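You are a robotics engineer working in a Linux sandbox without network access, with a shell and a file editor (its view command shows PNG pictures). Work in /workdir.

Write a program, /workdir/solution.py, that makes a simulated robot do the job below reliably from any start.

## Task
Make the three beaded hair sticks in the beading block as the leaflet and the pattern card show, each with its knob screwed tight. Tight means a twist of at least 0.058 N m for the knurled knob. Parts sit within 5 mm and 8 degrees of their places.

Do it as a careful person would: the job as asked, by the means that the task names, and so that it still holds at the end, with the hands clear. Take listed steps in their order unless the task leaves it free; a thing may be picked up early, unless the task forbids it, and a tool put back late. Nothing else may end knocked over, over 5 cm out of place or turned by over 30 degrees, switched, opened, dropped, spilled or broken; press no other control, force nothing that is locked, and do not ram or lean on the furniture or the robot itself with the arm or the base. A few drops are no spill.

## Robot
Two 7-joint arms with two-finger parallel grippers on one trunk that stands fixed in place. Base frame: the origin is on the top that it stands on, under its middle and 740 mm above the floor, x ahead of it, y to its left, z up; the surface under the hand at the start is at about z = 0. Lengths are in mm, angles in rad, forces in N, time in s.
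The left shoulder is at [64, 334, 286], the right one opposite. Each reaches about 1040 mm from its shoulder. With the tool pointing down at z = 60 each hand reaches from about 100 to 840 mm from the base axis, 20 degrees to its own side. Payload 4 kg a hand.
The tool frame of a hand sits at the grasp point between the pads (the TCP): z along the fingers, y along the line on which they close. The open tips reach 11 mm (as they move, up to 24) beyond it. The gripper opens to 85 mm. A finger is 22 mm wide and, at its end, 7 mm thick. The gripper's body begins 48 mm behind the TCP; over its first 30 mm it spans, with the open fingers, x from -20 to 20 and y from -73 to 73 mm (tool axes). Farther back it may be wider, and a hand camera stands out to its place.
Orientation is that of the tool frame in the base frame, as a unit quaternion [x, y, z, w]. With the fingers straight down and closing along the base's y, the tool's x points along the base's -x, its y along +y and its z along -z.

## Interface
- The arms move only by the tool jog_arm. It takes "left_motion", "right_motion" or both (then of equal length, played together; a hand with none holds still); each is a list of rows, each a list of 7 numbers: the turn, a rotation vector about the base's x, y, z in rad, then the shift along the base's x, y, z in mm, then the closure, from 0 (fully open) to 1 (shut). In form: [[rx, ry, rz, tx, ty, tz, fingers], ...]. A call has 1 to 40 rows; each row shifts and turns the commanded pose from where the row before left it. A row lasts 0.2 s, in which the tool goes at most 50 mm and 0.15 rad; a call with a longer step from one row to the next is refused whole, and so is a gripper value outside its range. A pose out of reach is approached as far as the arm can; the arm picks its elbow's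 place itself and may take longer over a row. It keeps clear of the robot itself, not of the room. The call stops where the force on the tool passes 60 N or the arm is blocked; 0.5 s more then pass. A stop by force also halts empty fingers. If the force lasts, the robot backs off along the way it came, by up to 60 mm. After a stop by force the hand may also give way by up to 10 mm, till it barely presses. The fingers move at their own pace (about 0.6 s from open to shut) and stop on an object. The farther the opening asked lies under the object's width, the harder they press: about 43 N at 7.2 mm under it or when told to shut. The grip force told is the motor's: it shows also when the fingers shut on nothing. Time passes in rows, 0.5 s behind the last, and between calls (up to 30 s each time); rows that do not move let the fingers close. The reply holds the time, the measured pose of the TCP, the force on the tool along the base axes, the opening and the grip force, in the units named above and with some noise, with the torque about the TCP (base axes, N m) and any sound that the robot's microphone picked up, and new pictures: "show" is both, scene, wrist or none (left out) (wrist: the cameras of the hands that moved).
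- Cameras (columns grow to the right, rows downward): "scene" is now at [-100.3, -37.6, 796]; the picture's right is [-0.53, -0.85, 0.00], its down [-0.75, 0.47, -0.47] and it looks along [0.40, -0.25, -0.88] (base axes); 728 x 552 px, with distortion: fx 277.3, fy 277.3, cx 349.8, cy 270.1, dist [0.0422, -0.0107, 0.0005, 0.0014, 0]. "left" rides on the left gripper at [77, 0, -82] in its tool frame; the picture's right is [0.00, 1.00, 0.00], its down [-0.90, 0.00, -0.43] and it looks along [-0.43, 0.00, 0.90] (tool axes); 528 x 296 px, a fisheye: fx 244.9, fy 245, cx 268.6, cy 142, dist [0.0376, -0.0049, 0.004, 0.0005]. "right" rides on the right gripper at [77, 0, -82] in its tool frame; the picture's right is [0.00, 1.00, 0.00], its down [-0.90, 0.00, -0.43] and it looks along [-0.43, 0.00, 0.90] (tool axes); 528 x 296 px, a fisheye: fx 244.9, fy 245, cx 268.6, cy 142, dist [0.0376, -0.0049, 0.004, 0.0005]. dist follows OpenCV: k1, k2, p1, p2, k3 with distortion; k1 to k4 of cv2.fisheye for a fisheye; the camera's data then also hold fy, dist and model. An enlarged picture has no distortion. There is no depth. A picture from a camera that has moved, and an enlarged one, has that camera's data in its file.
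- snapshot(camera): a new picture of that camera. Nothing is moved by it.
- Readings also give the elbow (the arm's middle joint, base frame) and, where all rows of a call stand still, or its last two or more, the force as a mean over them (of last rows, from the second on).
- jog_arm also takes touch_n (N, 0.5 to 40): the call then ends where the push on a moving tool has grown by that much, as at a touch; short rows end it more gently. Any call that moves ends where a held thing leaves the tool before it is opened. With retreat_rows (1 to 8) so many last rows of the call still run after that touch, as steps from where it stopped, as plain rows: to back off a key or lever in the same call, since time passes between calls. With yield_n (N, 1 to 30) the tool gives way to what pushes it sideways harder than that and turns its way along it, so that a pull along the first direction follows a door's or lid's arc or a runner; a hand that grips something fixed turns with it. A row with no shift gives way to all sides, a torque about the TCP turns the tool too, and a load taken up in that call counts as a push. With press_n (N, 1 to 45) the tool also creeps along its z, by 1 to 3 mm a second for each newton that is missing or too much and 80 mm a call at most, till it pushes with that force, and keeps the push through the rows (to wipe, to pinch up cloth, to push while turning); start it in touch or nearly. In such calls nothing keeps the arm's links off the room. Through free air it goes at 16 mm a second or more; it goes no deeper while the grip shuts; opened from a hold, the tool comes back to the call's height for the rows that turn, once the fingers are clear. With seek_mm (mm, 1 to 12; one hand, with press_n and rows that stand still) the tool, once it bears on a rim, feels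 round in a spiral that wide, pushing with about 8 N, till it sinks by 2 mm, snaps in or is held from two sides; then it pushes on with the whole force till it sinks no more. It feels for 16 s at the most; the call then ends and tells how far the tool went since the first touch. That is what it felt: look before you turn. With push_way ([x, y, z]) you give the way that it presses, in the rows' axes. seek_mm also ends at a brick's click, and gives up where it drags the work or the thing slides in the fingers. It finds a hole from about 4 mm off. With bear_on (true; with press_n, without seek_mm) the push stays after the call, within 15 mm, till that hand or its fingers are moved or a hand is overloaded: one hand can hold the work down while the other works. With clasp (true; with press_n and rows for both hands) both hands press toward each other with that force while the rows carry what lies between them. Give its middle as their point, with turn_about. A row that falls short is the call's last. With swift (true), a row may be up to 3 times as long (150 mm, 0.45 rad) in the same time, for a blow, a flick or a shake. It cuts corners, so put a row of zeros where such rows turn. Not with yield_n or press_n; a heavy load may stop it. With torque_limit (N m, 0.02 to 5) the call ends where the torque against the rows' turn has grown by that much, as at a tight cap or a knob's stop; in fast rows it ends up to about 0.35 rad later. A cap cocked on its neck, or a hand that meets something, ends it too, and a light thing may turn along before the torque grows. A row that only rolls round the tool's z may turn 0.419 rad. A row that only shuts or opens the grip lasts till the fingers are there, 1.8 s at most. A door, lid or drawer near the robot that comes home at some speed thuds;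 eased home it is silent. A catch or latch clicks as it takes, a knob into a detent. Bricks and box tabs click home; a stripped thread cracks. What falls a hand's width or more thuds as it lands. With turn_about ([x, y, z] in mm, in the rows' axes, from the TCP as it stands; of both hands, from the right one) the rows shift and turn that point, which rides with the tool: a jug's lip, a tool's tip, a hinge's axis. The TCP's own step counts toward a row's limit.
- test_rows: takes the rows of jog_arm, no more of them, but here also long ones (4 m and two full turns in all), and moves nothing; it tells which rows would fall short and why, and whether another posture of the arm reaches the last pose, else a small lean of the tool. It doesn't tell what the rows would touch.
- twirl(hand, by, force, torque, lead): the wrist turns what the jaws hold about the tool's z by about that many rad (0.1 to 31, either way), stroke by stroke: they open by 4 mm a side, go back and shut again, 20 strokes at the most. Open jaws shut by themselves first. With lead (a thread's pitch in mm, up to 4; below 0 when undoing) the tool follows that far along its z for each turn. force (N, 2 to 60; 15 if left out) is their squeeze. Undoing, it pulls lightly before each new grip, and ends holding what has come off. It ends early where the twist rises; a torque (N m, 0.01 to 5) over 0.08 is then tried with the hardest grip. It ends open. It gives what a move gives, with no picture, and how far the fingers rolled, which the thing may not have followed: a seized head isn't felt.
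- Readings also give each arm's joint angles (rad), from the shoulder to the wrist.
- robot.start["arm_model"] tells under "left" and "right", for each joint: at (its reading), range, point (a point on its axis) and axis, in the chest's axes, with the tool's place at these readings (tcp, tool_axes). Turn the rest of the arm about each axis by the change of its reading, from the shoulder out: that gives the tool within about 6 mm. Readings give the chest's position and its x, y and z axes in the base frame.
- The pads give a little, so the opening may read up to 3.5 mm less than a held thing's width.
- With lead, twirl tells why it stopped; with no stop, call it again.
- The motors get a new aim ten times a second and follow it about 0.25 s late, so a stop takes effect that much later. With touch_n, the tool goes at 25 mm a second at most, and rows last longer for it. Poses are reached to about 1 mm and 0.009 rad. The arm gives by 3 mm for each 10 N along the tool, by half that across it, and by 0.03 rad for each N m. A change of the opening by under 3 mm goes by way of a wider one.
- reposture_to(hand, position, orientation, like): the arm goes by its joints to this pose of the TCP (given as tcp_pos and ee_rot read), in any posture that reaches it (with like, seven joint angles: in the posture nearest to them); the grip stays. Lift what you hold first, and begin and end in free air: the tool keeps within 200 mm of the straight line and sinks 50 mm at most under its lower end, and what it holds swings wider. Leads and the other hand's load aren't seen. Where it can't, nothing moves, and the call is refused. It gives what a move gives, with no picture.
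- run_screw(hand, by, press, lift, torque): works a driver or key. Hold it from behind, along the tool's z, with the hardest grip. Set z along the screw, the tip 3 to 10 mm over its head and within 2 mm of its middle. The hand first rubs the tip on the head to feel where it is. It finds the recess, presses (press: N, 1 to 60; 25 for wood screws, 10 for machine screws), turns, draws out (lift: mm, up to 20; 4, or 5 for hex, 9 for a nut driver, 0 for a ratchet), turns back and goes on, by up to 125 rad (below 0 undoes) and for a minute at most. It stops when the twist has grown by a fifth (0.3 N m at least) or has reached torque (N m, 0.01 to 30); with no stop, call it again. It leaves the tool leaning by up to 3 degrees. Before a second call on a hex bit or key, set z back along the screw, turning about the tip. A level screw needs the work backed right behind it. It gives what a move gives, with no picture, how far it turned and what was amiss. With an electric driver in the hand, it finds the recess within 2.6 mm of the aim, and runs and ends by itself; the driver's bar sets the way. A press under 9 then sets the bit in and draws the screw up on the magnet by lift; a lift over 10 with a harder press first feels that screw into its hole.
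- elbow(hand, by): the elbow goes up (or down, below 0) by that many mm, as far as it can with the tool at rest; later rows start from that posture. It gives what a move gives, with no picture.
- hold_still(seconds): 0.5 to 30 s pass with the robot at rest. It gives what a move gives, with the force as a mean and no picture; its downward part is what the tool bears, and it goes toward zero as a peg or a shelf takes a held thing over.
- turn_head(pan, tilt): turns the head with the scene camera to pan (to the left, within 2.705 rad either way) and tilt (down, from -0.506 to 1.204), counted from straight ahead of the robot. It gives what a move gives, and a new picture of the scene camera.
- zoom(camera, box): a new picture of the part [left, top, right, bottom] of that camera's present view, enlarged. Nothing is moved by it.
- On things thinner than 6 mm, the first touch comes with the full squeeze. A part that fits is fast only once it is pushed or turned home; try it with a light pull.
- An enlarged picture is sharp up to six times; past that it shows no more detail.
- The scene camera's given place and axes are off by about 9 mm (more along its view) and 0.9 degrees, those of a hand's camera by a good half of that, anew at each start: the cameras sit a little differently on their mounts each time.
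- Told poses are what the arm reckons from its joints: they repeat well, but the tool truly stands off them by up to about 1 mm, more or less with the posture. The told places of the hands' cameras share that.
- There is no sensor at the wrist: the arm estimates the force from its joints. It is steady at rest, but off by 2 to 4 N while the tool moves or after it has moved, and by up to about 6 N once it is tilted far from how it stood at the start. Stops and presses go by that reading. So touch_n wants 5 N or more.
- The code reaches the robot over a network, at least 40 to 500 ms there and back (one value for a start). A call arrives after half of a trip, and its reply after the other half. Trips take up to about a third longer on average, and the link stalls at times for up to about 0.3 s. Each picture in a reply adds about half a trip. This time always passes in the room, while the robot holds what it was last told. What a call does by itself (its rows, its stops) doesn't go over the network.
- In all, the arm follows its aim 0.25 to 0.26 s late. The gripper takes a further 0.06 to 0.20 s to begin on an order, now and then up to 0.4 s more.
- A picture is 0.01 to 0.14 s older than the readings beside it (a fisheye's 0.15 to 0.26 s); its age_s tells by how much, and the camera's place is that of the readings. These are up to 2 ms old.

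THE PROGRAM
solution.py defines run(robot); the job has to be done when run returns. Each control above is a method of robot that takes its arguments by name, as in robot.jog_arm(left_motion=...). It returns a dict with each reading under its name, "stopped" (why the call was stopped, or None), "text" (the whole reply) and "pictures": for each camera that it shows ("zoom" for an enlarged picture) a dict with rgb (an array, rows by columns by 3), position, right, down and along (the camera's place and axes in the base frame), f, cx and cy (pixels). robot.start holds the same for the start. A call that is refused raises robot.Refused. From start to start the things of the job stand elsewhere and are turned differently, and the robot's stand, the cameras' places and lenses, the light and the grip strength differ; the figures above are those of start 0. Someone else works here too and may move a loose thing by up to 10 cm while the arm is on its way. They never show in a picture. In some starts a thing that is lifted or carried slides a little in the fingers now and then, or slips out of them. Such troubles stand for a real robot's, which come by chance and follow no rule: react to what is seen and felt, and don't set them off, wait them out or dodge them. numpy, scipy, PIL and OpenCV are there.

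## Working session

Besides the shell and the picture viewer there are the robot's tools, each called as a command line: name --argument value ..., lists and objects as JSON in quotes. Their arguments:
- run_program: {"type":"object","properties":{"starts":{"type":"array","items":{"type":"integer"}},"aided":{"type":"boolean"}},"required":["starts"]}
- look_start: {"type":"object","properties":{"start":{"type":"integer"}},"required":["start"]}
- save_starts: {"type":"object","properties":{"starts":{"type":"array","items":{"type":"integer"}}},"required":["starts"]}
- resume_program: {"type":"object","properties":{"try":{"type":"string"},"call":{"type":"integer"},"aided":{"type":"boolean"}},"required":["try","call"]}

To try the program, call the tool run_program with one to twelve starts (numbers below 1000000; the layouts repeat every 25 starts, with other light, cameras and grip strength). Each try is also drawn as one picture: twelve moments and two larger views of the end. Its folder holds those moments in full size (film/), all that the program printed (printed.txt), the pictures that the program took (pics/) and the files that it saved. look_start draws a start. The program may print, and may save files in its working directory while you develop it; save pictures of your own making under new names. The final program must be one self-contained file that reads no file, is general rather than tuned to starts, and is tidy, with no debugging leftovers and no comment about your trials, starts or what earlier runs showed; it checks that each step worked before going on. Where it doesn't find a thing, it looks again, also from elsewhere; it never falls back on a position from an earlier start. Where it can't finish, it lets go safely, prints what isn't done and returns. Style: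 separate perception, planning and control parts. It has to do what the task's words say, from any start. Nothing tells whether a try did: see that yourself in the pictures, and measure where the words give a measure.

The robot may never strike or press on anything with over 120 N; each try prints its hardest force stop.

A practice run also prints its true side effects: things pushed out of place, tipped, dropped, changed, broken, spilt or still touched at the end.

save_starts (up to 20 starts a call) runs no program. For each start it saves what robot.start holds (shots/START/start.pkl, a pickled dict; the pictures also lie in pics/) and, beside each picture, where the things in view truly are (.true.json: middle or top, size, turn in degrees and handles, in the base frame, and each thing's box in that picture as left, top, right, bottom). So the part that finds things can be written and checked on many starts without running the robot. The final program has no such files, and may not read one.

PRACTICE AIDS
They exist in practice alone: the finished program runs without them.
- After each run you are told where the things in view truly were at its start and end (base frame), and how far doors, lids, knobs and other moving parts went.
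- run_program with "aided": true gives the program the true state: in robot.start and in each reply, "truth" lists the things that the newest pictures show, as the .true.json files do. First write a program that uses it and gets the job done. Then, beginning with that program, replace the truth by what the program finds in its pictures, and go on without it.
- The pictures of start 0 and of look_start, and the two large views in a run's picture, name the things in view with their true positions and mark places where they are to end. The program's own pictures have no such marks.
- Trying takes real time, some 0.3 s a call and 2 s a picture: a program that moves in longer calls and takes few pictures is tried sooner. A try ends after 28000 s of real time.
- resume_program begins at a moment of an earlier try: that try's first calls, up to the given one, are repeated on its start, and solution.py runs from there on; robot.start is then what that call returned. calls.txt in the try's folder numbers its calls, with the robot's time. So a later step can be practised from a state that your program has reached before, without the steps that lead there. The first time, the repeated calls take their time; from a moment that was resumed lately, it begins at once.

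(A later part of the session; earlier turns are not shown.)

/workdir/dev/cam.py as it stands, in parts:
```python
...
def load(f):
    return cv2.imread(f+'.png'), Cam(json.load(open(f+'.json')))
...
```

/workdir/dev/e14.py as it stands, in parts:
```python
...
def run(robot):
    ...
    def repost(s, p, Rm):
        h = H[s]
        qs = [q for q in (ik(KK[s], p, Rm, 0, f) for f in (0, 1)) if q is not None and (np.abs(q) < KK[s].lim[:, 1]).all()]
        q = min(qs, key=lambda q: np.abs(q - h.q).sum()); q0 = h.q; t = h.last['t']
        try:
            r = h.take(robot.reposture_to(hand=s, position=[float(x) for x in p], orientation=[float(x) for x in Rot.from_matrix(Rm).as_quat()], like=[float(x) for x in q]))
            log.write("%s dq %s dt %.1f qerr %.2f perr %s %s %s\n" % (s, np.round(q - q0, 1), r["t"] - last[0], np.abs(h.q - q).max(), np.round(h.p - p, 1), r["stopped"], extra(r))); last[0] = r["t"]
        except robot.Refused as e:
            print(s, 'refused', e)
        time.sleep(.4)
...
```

View /workdir/dev/m.png

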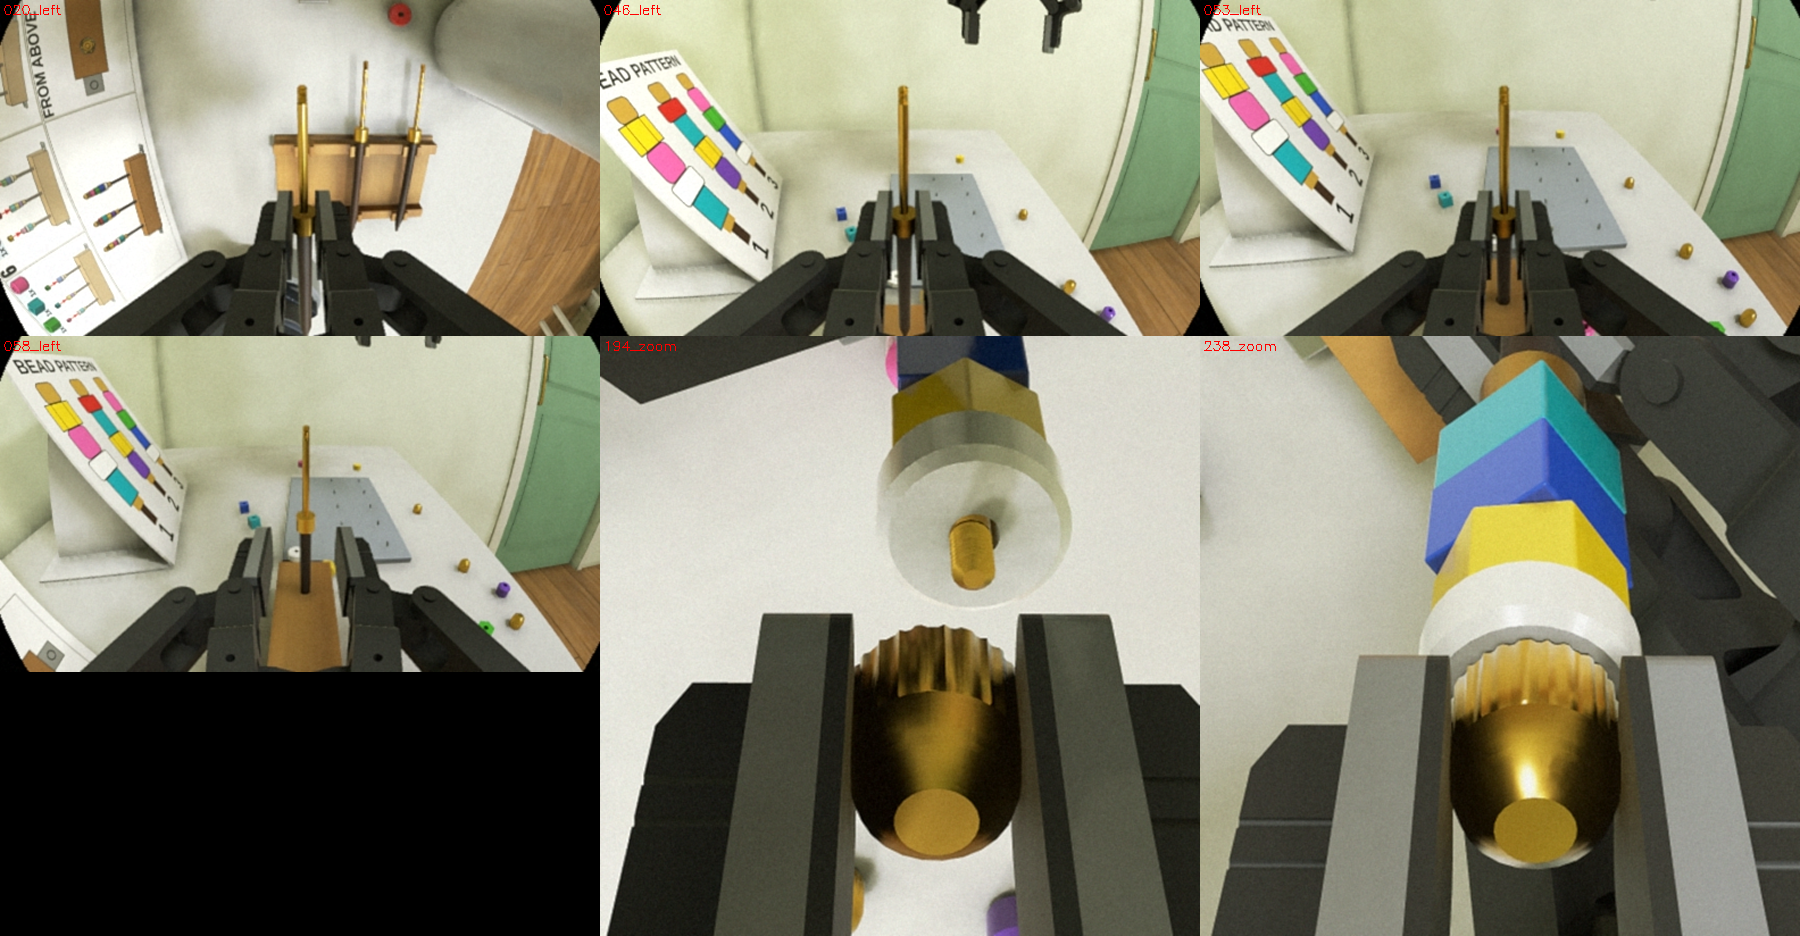

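```bash
cd /workdir; cat > dev/src/00_head.py <<'EOF'
"""Make three beaded hair sticks in the beading block.

The left hand stands the sticks in the block and holds each one while its knob is screwed
on; the right hand threads the beads and turns the knobs.  Lengths are in mm, angles in
rad and places in the robot's base frame.  A pose is a 4 x 4 matrix.
"""
import heapq
import itertools
import math
from dataclasses import dataclass, field

import cv2
import numpy as np
from scipy.optimize import least_squares, minimize
from scipy.spatial.transform import Rotation


class Trouble(Exception):
    """A step did not work."""


# ======================================================================================
# Geometry
# ======================================================================================

UP = np.array([0.0, 0.0, 1.0])
deg = math.radians
norm = np.linalg.norm
inverse = np.linalg.inv


def unit(vectors):
    return vectors / np.maximum(norm(vectors, axis=-1, keepdims=True), 1e-9)


def wrap(angle, period=2 * math.pi):
    return (angle + period / 2) % period - period / 2


def heading(angle):
    return np.array([math.cos(angle), math.sin(angle), 0.0])


def azimuth(vector):
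    return math.atan2(vector[1], vector[0])


def at_height(point, z):
    return np.array([point[0], point[1], z])


def apart(a, b):
    """Distance of two points as seen from above."""
    return math.hypot(a[0] - b[0], a[1] - b[1])


def frame(place, x=(1.0, 0.0, 0.0), z=UP):
    """The pose at `place` with the given z axis, and its x axis nearest to `x`."""
    z = unit(np.asarray(z, float))
    y = unit(np.cross(z, x))
    result = np.eye(4)
    result[:3] = np.column_stack([np.cross(y, z), y, z, place])
    return result


def moved(pose, shift=(0.0, 0.0, 0.0), turn=(0.0, 0.0, 0.0)):
    """`pose`, shifted and turned about its own origin; both are given in the outer axes."""
    result = pose.copy()
    result[:3, :3] = Rotation.from_rotvec(turn).as_matrix() @ pose[:3, :3]
    result[:3, 3] += shift
    return result


def step_between(start, end):
    """The shift and the turn that take one pose to another."""
    turn = Rotation.from_matrix(end[:3, :3] @ start[:3, :3].T).as_rotvec()
    return end[:3, 3] - start[:3, 3], turn


def carry(pose, points):
    """Points of a pose's own frame in the outer frame."""
    return np.asarray(points, float) @ pose[:3, :3].T + pose[:3, 3]


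def tool_pose(place, facing, lean=0.0):
    """Fingers down, camera towards the azimuth `facing`; `lean` swings the fingers that way."""
    side = heading(facing)
    return frame(place, side * math.cos(lean) + UP * math.sin(lean),
                 side * math.sin(lean) - UP * math.cos(lean))


def backed(pose, distance):
    """A tool pose drawn back along its fingers."""
    return moved(pose, -distance * pose[:3, 2])


def tilt_of(pose):
    return math.acos(min(1.0, max(-1.0, pose[2, 2])))


class Box:
    """A box about a pose, grown all round by `pad`.  With thin sides it is a rod."""

    def __init__(self, pose, half, pad=0.0):
        self.pose, self.half, self.pad = pose, np.asarray(half, float), pad
        self.top = pose[2, 3] + np.abs(pose[2, :3]) @ self.half + pad

    @classmethod
    def spanning(cls, pose, low, high, pad=0.0):
        low, high = np.asarray(low, float), np.asarray(high, float)
        return cls(pose @ frame((low + high) / 2), np.abs(high - low) / 2, pad)

    @classmethod
    def rod(cls, start, end, radius):
        axis = np.subtract(end, start)
        across = np.eye(3)[np.argmin(np.abs(axis))]
        return cls(frame(np.add(start, end) / 2, across, axis), (0, 0, norm(axis) / 2), radius)

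    def distance(self, points):
        out = np.abs((points - self.pose[:3, 3]) @ self.pose[:3, :3]) - self.half
        return norm(np.maximum(out, 0), axis=-1) + np.minimum(out.max(axis=-1), 0) - self.pad

    def lattice(self, spacing):
        ticks = [np.linspace(-h, h, math.ceil(2 * h / spacing) + 1) for h in self.half]
        return carry(self.pose, list(itertools.product(*ticks)))


# ======================================================================================
# The kit
# ======================================================================================

class Shape:
    """A turned or faceted body about its z axis, kept as short pieces of its edges.

    `profile` lists (radius, height) from the bottom up.  Each piece has a middle, a span
    and the normals of the two faces that meet in it; a smooth piece shows only where it
    is on the outline.
    """
    ROUND = 24

    def __init__(self, profile, sides=ROUND, bore=0.0):
        self.sides, self.height = sides, profile[-1][1] - profile[0][1]
        self.radius = max(radius for radius, _ in profile)
        self.is_round = sides == self.ROUND
        self.width = 2 * self.radius * (1 if self.is_round else math.cos(math.pi / sides))
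        self.pitch = 2 * math.pi / sides
        self.has_top = not bore
        rings = [self._ring(radius, z, sides) for radius, z in profile]
        bands = [unit(np.cross(np.roll(low, -1, 0) - low, high - low))
                 for low, high in zip(rings, rings[1:])]
        faces = [np.tile(-UP, (sides, 1)), *bands, np.tile(UP, (sides, 1))]
        edges = [(ring, np.roll(ring, -1, 0), below, above, False)
                 for ring, below, above in zip(rings, faces, faces[1:])]
        edges += [(low, high, np.roll(band, 1, 0), band, self.is_round)
                  for low, high, band in zip(rings, rings[1:], bands)]
        for way in (-1, 1) if bore else ():
            rim = self._ring(bore / 2, way * self.height / 2, self.ROUND)
            face = np.tile(way * UP, (self.ROUND, 1))
            edges.append((rim, np.roll(rim, -1, 0), face, face, False))
        pieces = []
        for start, end, one, other, smooth in edges:
            count = math.ceil(norm(end[0] - start[0]) / 2)
            span = (end - start) / count
            smooth = smooth | (np.sum(one * other, axis=1) > 0.9) & (one is not other)
            pieces += [(start + (k + 0.5) * span, span, one, other, smooth) for k in range(count)]
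        self.middles, self.spans, self.one, self.other, self.smooth = (
            np.concatenate(column) for column in zip(*pieces))

    @staticmethod
    def _ring(radius, z, sides):
        angles = (np.arange(sides) + 0.5) * 2 * math.pi / sides
        return np.column_stack([radius * np.cos(angles), radius * np.sin(angles), np.full(sides, z)])

    def edges(self, pose, eye):
        """Middles, spans and weights of the pieces that show from `eye`."""
        sight = (eye - pose[:3, 3]) @ pose[:3, :3] - self.middles
        one, other = (np.einsum("ij,ij->i", sight, normals) > 0 for normals in (self.one, self.other))
        outline = one != other
        shown = outline | (one & ~self.smooth)
        return (carry(pose, self.middles[shown]), self.spans[shown] @ pose[:3, :3].T,
                np.where(outline[shown], 1.0, 0.8))


def chamfered(radius, height, chamfer):
    half = height / 2
    return [(radius - chamfer, -half), (radius, chamfer - half),
            (radius, half - chamfer), (radius - chamfer, half)]


CUBE = Shape([(9.9, -7), (9.9, 7)], sides=4, bore=5.4)
HEXAGON = Shape([(9, -6), (9, 6)], sides=6, bore=5.4)
BARREL = Shape(chamfered(7.5, 14, 2), bore=5.4)
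DISC = Shape(chamfered(9.5, 9, 1.5), bore=5.0)
KNOB = Shape([(7, -7.5), (6.8, -1.5), (6.5, 2), (5.4, 5.3), (3, 7.5)])
KIT = {"red": DISC, "white": DISC, "pink": BARREL, "purple": BARREL, "blue": CUBE,
       "teal": CUBE, "green": HEXAGON, "yellow": HEXAGON, "brass": KNOB}
BEADS_PER_STICK = 4

# A stick, measured along its axis from the middle of its collar.
POINT, COLLAR, TIP = -106.0, 6.0, 62.0
PIN_END = [(2, TIP - 1), (1.1, TIP)]
STICK = Shape([(0.8, POINT), (3.5, POINT + 14), (3.5, -COLLAR), (6, -COLLAR), (6, COLLAR),
               (2, COLLAR), *PIN_END])
THREAD_PITCH, THREAD_RUN = 0.7, 4.2
TIGHT = 0.058

BLOCK_SIZE = np.array([220.0, 44.0, 50.0])
HOLE_SPACING, HOLE_WIDTH, HOLE_DEPTH = 75.0, 8.0, 45.0
MAT_HEIGHT = 8.0
EOF
cat > dev/src/10_view.py <<'EOF'


# ======================================================================================
# Perception
# ======================================================================================

class Camera:
    """A lens at a told pose.  `seat`, shared by all pictures of one camera, corrects the pose."""

    def __init__(self, picture, seat, told=None):
        self.told = frame(picture["position"], picture["right"], picture["along"]) if told is None else told
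        self.seat = seat
        self.focal = np.array([picture["f"], picture.get("fy", picture["f"])], float)
        self.centre = np.array([picture["cx"], picture["cy"]], float) - 0.5
        self.fisheye = picture.get("model") == "fisheye"
        self.dist = np.array(picture.get("dist", np.zeros(5)), float)
        self.size = np.array(picture["rgb"].shape[1::-1])

    @property
    def pose(self):
        return self.told @ self.seat

    @property
    def eye(self):
        return self.pose[:3, 3]

    def project(self, points):
        pose, k = self.pose, self.dist
        local = (np.asarray(points, float) - pose[:3, 3]) @ pose[:3, :3]
        flat, depth = local[..., :2], local[..., 2:]
        if self.fisheye:
            radius = np.maximum(norm(flat, axis=-1, keepdims=True), 1e-9)
            angle = np.arctan2(radius, depth)
            flat = flat * angle / radius * np.polyval([*k[::-1], 1], angle ** 2)
        else:
            flat = flat / np.maximum(depth, 1.0)
            if k.any():
                square = np.minimum(np.sum(flat ** 2, axis=-1, keepdims=True), 4.0)
                skew = k[[3, 2]]
                flat = (flat * (np.polyval([k[4], k[1], k[0], 1], square) + 2 * (flat @ skew)[..., None])
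                        + skew * square)
        return flat * self.focal + self.centre

    def rays(self, pixels):
        flat = ((np.asarray(pixels, float) - self.centre) / self.focal).reshape(-1, 1, 2)
        undo = cv2.fisheye.undistortPoints if self.fisheye else cv2.undistortPoints
        flat = undo(flat, np.eye(3), self.dist).reshape(np.shape(pixels))
        return unit(np.concatenate([flat, np.ones_like(flat[..., :1])], -1) @ self.pose[:3, :3].T)

    def on_level(self, pixels, z):
        rays = self.rays(pixels)
        return self.eye + rays * (z - self.eye[2]) / np.minimum(rays[..., 2:], -1e-3)

    def shows(self, points, border=0):
        pixels = self.project(points)
        return np.all((pixels >= border) & (pixels <= self.size - 1 - border), axis=-1)

    def scale(self, point):
        """Pixels to the mm at a point."""
        return norm(self.project(point + self.pose[:3, 0]) - self.project(point))


class View(Camera):
    """A picture, freed of its colour cast."""

    def __init__(self, picture, seat):
        super().__init__(picture, seat)
        rgb = picture["rgb"].astype(np.float32) / 255
        some = rgb[::3, ::3].reshape(-1, 3)
        pale = some[(some.min(1) > 0.8 * some.max(1)) & (some.max(1) > 0.4) & (some.max(1) < 0.98)]
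        if len(pale) > 200:
            white = pale[pale.sum(1) >= np.median(pale.sum(1))].mean(0)
            rgb *= white.mean() / white
        self.rgb = rgb
        self._edges = {}

    def sample(self, points):
        """The colours at a grid of points; black where the picture does not reach."""
        return cv2.remap(self.rgb, self.project(points).astype(np.float32), None, cv2.INTER_LINEAR)

    def edges(self, blur, spread=0.0):
        """How clearly an edge runs through each pixel, as a vector at twice the edge's angle."""
        key = round(max(blur, 0.8), 1), round(spread, 1)
        if key not in self._edges:
            if spread:
                self._edges[key] = cv2.GaussianBlur(self.edges(blur), (0, 0), spread)
            else:
                tones = np.log(cv2.GaussianBlur(self.rgb, (0, 0), key[0]) + 0.08)
                tones = 2 * tones - tones.mean(2, keepdims=True)
                across, down = (cv2.Sobel(tones, -1, *order) * key[0] / 8 for order in ((1, 0), (0, 1)))
                xx, yy, xy = (np.sum(a * b, 2) for a, b in ((across, across), (down, down), (across, down)))
                strength = np.sqrt(xx + yy) + 1e-6
                half = 0.02 + 3 * np.median(strength)
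                self._edges[key] = np.dstack([yy - xx, -2 * xy]) / (strength * (strength + half))[..., None]
        return self._edges[key]


def grid(pose, x_range, y_range, step):
    """Points in rows on the xy plane of a pose."""
    x, y = np.meshgrid(np.arange(*x_range, step), np.arange(*y_range, step))
    return carry(pose, np.dstack([x, y, np.zeros_like(x)]))


def smooth(image, sigma):
    return cv2.GaussianBlur(image.astype(np.float32), (0, 0), sigma)


def hsv(rgb):
    """Hue in degrees, saturation and value."""
    return cv2.split(cv2.cvtColor(rgb, cv2.COLOR_RGB2HSV))


def peaks(score, least, spacing):
    """Rows and columns of the local maxima above `least`, highest first."""
    around = cv2.dilate(score, np.ones((2 * spacing + 1,) * 2, np.uint8))
    found = np.argwhere((score >= around) & (score > least))
    return [tuple(at) for at in found[np.argsort(-score[tuple(found.T)])]]


def blobs(mask):
    """Rows and columns of each connected patch of a mask."""
    count, labels, boxes, _ = cv2.connectedComponentsWithStats(mask.astype(np.uint8), connectivity=4)
    for label in range(1, count):
        left, top, width, height, area = boxes[label]
        if area >= 6:
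            rows, columns = np.nonzero(labels[top:top + height, left:left + width] == label)
            yield rows + top, columns + left


def ring_kernel(inner, outer, step):
    ticks = np.arange(-math.ceil(outer / step), math.ceil(outer / step) + 1) * step
    radius = np.hypot(*np.meshgrid(ticks, ticks))
    kernel = ((radius >= inner) & (radius <= outer)).astype(np.float32)
    return kernel / kernel.sum()


def meeting_point(eyes, rays):
    """The point nearest to all rays; the last but one axis counts the rays."""
    across = np.eye(3) - rays[..., :, None] * rays[..., None, :]
    pull = (across @ np.asarray(eyes)[..., None]).sum(-3)
    return np.linalg.solve(across.sum(-3) + 1e-9 * np.eye(3), pull)[..., 0]


# ---- Fitting a known shape to the edges in pictures ----------------------------------

def edge_match(shape, pose, view, edges, shifts=np.zeros((1, 2))):
    """For each shift in the picture: the edge length that is found, and the length looked for."""
    middles, spans, weights = shape.edges(pose, view.eye)
    start, end = view.project([middles - spans / 2, middles + spans / 2])
    x, y = (end - start).T
    length = np.hypot(x, y) + 1e-9
    weights = weights * length / view.scale(pose[:3, 3])
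    way = np.column_stack([x * x - y * y, 2 * x * y]) * (weights / length ** 2)[:, None]
    pixels = ((start + end) / 2 + shifts[:, None]).astype(np.float32)
    inside = np.all((pixels[0] >= 0) & (pixels[0] < view.size), axis=1)
    found = cv2.remap(edges, pixels, None, cv2.INTER_LINEAR)
    return np.einsum("sij,ij->s", found, way), weights[inside].sum()


@dataclass
class Fit:
    shape: Shape
    pose: np.ndarray
    found: float
    sought: float

    @property
    def evidence(self):
        """Edges that show speak for the pose, and those that are missing against it."""
        return self.found - 0.25 * self.sought

    @property
    def quality(self):
        return self.found / max(self.sought, 1.0)

    @property
    def place(self):
        return self.pose[:3, 3]


def sweep(shape, pose, view, reach, at=(0.0, 0.0, 0.0)):
    """The best fit among level shifts of a pose by up to `reach`; `at` is the point that counts."""
    point = carry(pose, at)
    scale = view.scale(point)
    ticks = np.arange(-reach, reach + 0.01, 0.5)
    shifts = np.array([(x, y) for x in ticks for y in ticks if math.hypot(x, y) <= reach]) * scale
    shifts = shifts[np.argsort(norm(shifts, axis=1))]
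    found, sought = edge_match(shape, pose, view, view.edges(0.2 * scale, 0.3 * scale), shifts)
    best = np.argmax(found)
    shift = view.on_level(view.project(point) + shifts[best], point[2]) - point
    return Fit(shape, moved(pose, shift), found[best], sought)


def refine(shape, pose, views, freedoms, stiffness=0.0):
    """The best fit near a pose.

    Each freedom is a shift and a turn of about the size to try; `stiffness` is the evidence
    that one such step has to bring.
    """
    freedoms = np.array([np.concatenate(freedom) for freedom in freedoms], float)
    maps = [view.edges(0.2 * view.scale(pose[:3, 3])) for view in views]

    def fit_at(steps):
        change = steps @ freedoms
        trial = moved(pose, change[:3], change[3:])
        found, sought = zip(*(edge_match(shape, trial, *pair) for pair in zip(views, maps)))
        return Fit(shape, trial, float(np.sum(found)), sum(sought))

    count = len(freedoms)
    best = minimize(lambda steps: stiffness * steps @ steps - fit_at(steps).evidence, np.zeros(count),
                    method="Nelder-Mead",
                    options={"initial_simplex": np.vstack([np.zeros(count), np.eye(count)]),
                             "xatol": 0.04, "fatol": 0.02})
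    return fit_at(best.x)


def sliding(*directions):
    return [(0.5 * np.asarray(direction), np.zeros(3)) for direction in directions]


def turning(*axes, by=0.06):
    return [(np.zeros(3), by * np.asarray(axis)) for axis in axes]


def best_of(fits):
    return max(fits, key=lambda fit: fit.evidence)


LEVEL = sliding((1, 0, 0), (0, 1, 0))
EOF
cat > dev/lib.py <<'EOF'
import glob, json, pickle, os, time, sys
src=''.join(open(f).read() for f in sorted(glob.glob('/workdir/dev/src/*.py')))
exec(compile(src,'sol','exec'))
np.set_printoptions(precision=2,suppress=True,linewidth=200)
K2=.5**.5
def W(u,v,z): return np.array([(u+v)*K2,(v-u)*K2,z])
def uv(P):
    P=np.array(P,float); return np.stack([(P[...,0]-P[...,1])*K2,(P[...,0]+P[...,1])*K2,P[...,2]],-1)
def pic(f):
    f=f[:-4] if f.endswith('.png') else f
    d=json.load(open(f+'.json')); d['rgb']=cv2.imread(f+'.png')[...,::-1].copy(); return d
def view(f,seat=None):
    v=View(pic(f),np.eye(4) if seat is None else seat); v.name=f.split('/')[-1]; return v
SEAT0=moved(np.eye(4),(-1.7,-2.33,3.49),np.array([-.26,-.46,-.32])/100)
def img(v): return np.clip(v.rgb[...,::-1]*255,0,255).astype(np.uint8).copy()
def draw(im,v,fit,col=(0,0,255),s=1):
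    m,sp,w=fit.shape.edges(fit.pose,v.eye)
    for a,b in zip(v.project(m-sp/2),v.project(m+sp/2)):
        cv2.line(im,tuple((((a+.5)*s-.5)*16).astype(int)),tuple((((b+.5)*s-.5)*16).astype(int)),col,1,cv2.LINE_AA,4)
    return im
def crop(im,v,P,mm=16,out=300):
    c=v.project(P); h=mm*v.scale(np.array(P,float)); k=out/(2*h)
    return cv2.warpAffine(im,np.array([[k,0,out/2-k*c[0]],[0,k,out/2-k*c[1]]]),(out,out),flags=cv2.INTER_CUBIC)
def show(v,fits,P=None,mm=16,out=300,text=''):
    P=fits[0].place if P is None else P
    o=crop(img(v),v,P,mm,out); c=v.project(P); k=out/(2*mm*v.scale(np.array(P,float)))
    for fit,col in zip(fits,[(0,0,255),(255,0,0),(0,200,0)]):
        m,sp,w=fit.shape.edges(fit.pose,v.eye)
        for a,b in zip(v.project(m-sp/3),v.project(m+sp/3)):
            cv2.line(o,tuple((((a-c)*k+out/2)*16).astype(int)),tuple((((b-c)*k+out/2)*16).astype(int)),col,1,cv2.LINE_AA,4)
    cv2.putText(o,text,(3,13),0,.42,(0,0,0),3); cv2.putText(o,text,(3,13),0,.42,(255,255,255),1)
    return o
def sheet(ims,cols=6,f='/workdir/dev/m.png'):
    H=max(i.shape[0] for i in ims); Wd=max(i.shape[1] for i in ims)
    ims=[np.pad(i,((0,H-i.shape[0]),(0,Wd-i.shape[1]),(0,0))) for i in ims]; ims+=[ims[0]*0]*(-len(ims)%cols)
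    cv2.imwrite(f,np.vstack([np.hstack(ims[k:k+cols]) for k in range(0,len(ims),cols)]))
def to8(rgb): return np.clip(rgb[...,::-1]*255,0,255).astype(np.uint8).copy()
def truths(s):
    out={}
    for f in glob.glob(f'/workdir/shots/{s}/pics/*.true.json'):
        for t in json.load(open(f))['things']: out[tuple(t['centre'])]=t
    return list(out.values())
EOF
cat > dev/t1.py <<'EOF'
exec(open('/workdir/dev/lib.py').read())
R='runs/009_start0/pics/'
ims=[]
for f,sh,P in (('070',CUBE,[501,-459,7]),('089',CUBE,[547,-474,7]),('108',HEXAGON,[535,-750,6]),('127',DISC,[402,-446,12.5]),('145',KNOB,[353,-659,7.5])):
    v=view(R+f+'_zoom',SEAT0); t=time.time()
    fits=[sweep(sh,frame(P,heading(a)),v,4) for a in np.arange(0,sh.pitch,.2)]
    b=best_of(fits); t1=time.time(); r=refine(sh,b.pose,[v],LEVEL+turning(UP)); t2=time.time()
    r2=refine(sh,r.pose,[v],LEVEL+sliding(UP)+turning(*np.eye(3)))
    print(f,r.place-P,'%.1f q %.2f ev %.1f'%(np.degrees(azimuth(r.pose[:3,0])),r.quality,r.evidence),'free',r2.place-P,'%.1f %.2f'%(np.degrees(tilt_of(r2.pose)),r2.quality),'t %.2f %.2f'%(t1-t,t2-t1))
    ims.append(show(v,[r],mm=13,out=380))
for f,sh in (('076',CUBE),('096',CUBE),('115',HEXAGON),('133',DISC),('151',KNOB)):
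    v=view(R+f+'_zoom',SEAT0)
    T=v.told@inverse(frame((77,0,-82),(0,1,0),(-.431,0,.902)))
    p=T@frame((0,0,26-sh.height/2),(0,1,0),(0,0,-1))
    b=sweep(sh,p,v,3); r=refine(sh,b.pose,[v],LEVEL)
    r2=refine(sh,r.pose,[v],LEVEL+sliding(UP)+turning(T[:3,1]))
    print(f,(inverse(T)@r.pose)[:3,3],'q %.2f'%r.quality,(inverse(T)@r2.pose)[:3,3],'%.1f q %.2f'%(np.degrees(tilt_of(r2.pose)),r2.quality))
    ims.append(show(v,[r],mm=13,out=380))
sheet(ims,5)
EOF
python3 dev/t1.py
```

```text
070 [-0.36 -0.74  0.  ] 79.2 q 0.83 ev 53.3 free [-0.3  -0.57 -0.07] 1.6 0.83 t 0.06 0.01
089 [ 0.3  -1.24  0.  ] 64.1 q 0.85 ev 54.6 free [ 0.22 -1.19 -0.04] 0.9 0.85 t 0.04 0.01
108 [-0.65 -0.56  0.  ] 48.1 q 0.84 ev 55.8 free [-0.58 -0.4   0.1 ] 1.3 0.83 t 0.04 0.01
127 [-0.05 -0.3   0.  ] 1.0 q 0.56 ev 41.3 free [ 1.33 -1.7   3.81] 0.4 0.65 t 0.04 0.01
145 [ 0.51 -0.91  0.  ] 0.3 q 0.70 ev 36.6 free [ 0.57 -0.94  0.16] 0.4 0.70 t 0.03 0.01
076 [ 0.52 -0.   19.  ] q 0.71 [-2.19  0.19 22.36] 0.7 q 0.84
096 [-0.1   0.12 19.  ] q 0.76 [-2.4   0.21 21.86] 0.8 q 0.85
115 [-1.81  0.22 20.  ] q 0.69 [-3.98  0.25 22.8 ] 0.7 q 0.80
133 [-0.84  0.21 21.5 ] q 0.57 [-0.65  0.2  21.14] 1.8 q 0.62
151 [-0.65  0.05 18.5 ] q 0.59 [-0.7   0.19 18.37] 2.1 q 0.63
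```

View /workdir/dev/m.png

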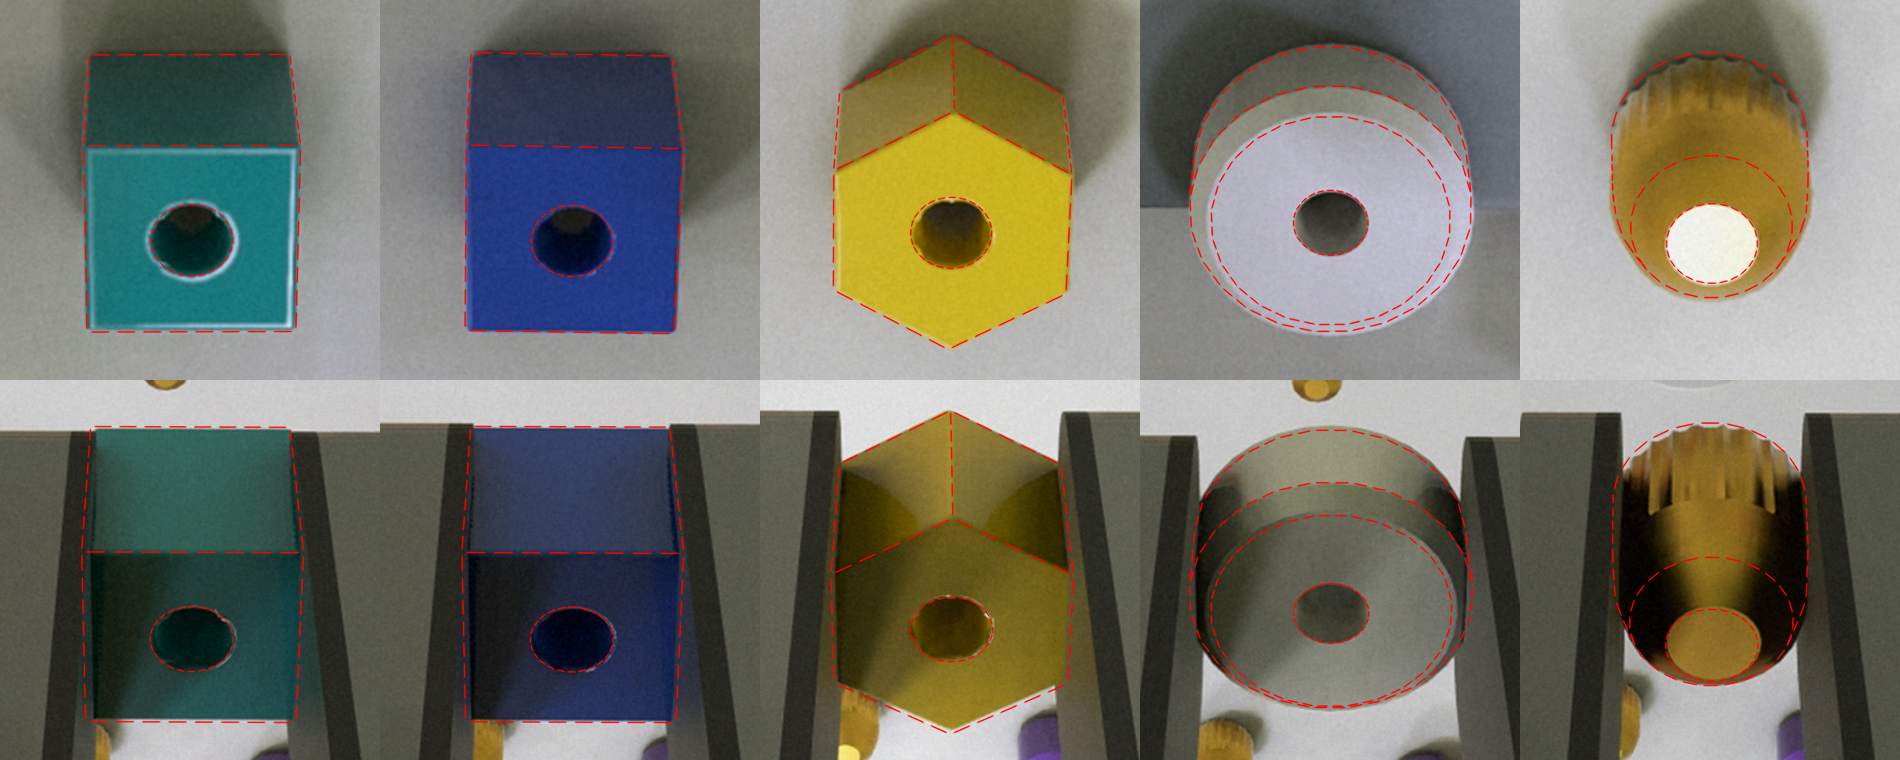

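```bash
cd /workdir; cat > dev/t2.py <<'EOF'
exec(open('/workdir/dev/lib.py').read())
R='runs/009_start0/pics/'
def tune(make,x0,f,P):
    v=view(R+f+'_zoom',SEAT0)
    def cost(x):
        sh=make(x); b=refine(sh,frame(P),[v],LEVEL); return -b.quality
    r=minimize(cost,x0,method='Nelder-Mead',options=dict(initial_simplex=np.vstack([x0,x0+.25*np.eye(len(x0))]),xatol=.02,fatol=.001)); print(f,r.x,r.fun)
tune(lambda x:Shape(chamfered(x[0],9,x[1]),bore=x[2]),np.array([9.5,1.3,5]),'127',[402,-446.3,12.5])
tune(lambda x:Shape([(x[0],-7.5),(x[0],-1.5),(x[1],2),(x[2],5.3),(x[3],7.5)]),np.array([6.9,6.6,5.4,3]),'145',[353.5,-659.9,7.5])
ims=[]
hole=W(505,-40,50)
for f,top in ((R+'076',117),(R+'096',131),(R+'115',145),(R+'133',157),(R+'151',166),('runs/007_start0/pics/083',117),('runs/007_start0/pics/108',117),('runs/012_start0/pics/153',166),('runs/012_start0/pics/162',166),('runs/013_start0/pics/169',166),('runs/014_start0/pics/193',166),('runs/015_start0/pics/194',166)):
    v=view(f+'_zoom',SEAT0)
    sh=Shape([(2,max(top-173+1,-25)),(2,-1),(1.1,0)])
    b=sweep(sh,frame(at_height(hole,173)),v,8)
    r=refine(sh,frame(b.place,z=b.place-hole),[v],LEVEL)
    print(f,b.place-hole,r.place-hole,'q %.2f ev %.1f'%(r.quality,r.evidence))
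    ims.append(show(v,[r],mm=9,out=310))
sheet(ims,6)
EOF
python3 dev/t2.py; grep -h tip runs/009_start0/printed.txt; python3 -c "
import numpy as np; print((505-40)*.5**.5,(-40-505)*.5**.5)"
```

```text
127 [9.66 1.19 4.96] -0.6821197654531627
145 [7.04 6.76 5.5  3.18] -0.8172806728840623
runs/009_start0/pics/076 [ -3.01   0.52 123.  ] [ -2.97   0.67 123.  ] q 0.69 ev 19.1
runs/009_start0/pics/096 [ -2.35  -0.96 123.  ] [ -2.43  -1.03 123.  ] q 0.67 ev 17.9
runs/009_start0/pics/115 [ -3.07  -0.22 123.  ] [ -3.6   -0.26 123.  ] q 0.68 ev 18.6
runs/009_start0/pics/133 [ -3.89  -1.1  123.  ] [ -4.29  -1.03 123.  ] q 0.58 ev 11.5
runs/009_start0/pics/151 [ -4.73  -1.9  123.  ] [ -4.77  -1.88 123.  ] q 0.64 ev 10.0
runs/007_start0/pics/083 [ -3.02   0.51 123.  ] [ -2.94   0.75 123.  ] q 0.70 ev 19.5
runs/007_start0/pics/108 [  0.66   4.21 123.  ] [  0.35   4.26 123.  ] q 0.68 ev 17.6
runs/012_start0/pics/153 [ -4.73  -1.89 123.  ] [ -4.99  -2.08 123.  ] q 0.63 ev 9.9
runs/012_start0/pics/162 [ -1.82  -4.03 123.  ] [ -2.25  -4.14 123.  ] q 0.59 ev 9.0
runs/013_start0/pics/169 [  2.59  -5.99 123.  ] [  3.17  -6.28 123.  ] q 0.28 ev 0.7
runs/014_start0/pics/193 [  0.4   -5.36 123.  ] [  0.49  -5.53 123.  ] q 0.55 ev 8.0
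runs/015_start0/pics/194 [  0.4   -5.36 123.  ] [  0.55  -5.43 123.  ] q 0.56 ev 8.1
tip [ 325.903 -384.592  173.   ] dx 0
tip [ 326.473 -386.234  173.   ] dx 0
tip [ 325.365 -385.484  173.   ] dx 0
tip [ 324.401 -386.52   173.   ] dx 0
tip [ 335.263 -377.956  173.   ] dx 0
328.80465325174464 -385.37319574666844
```

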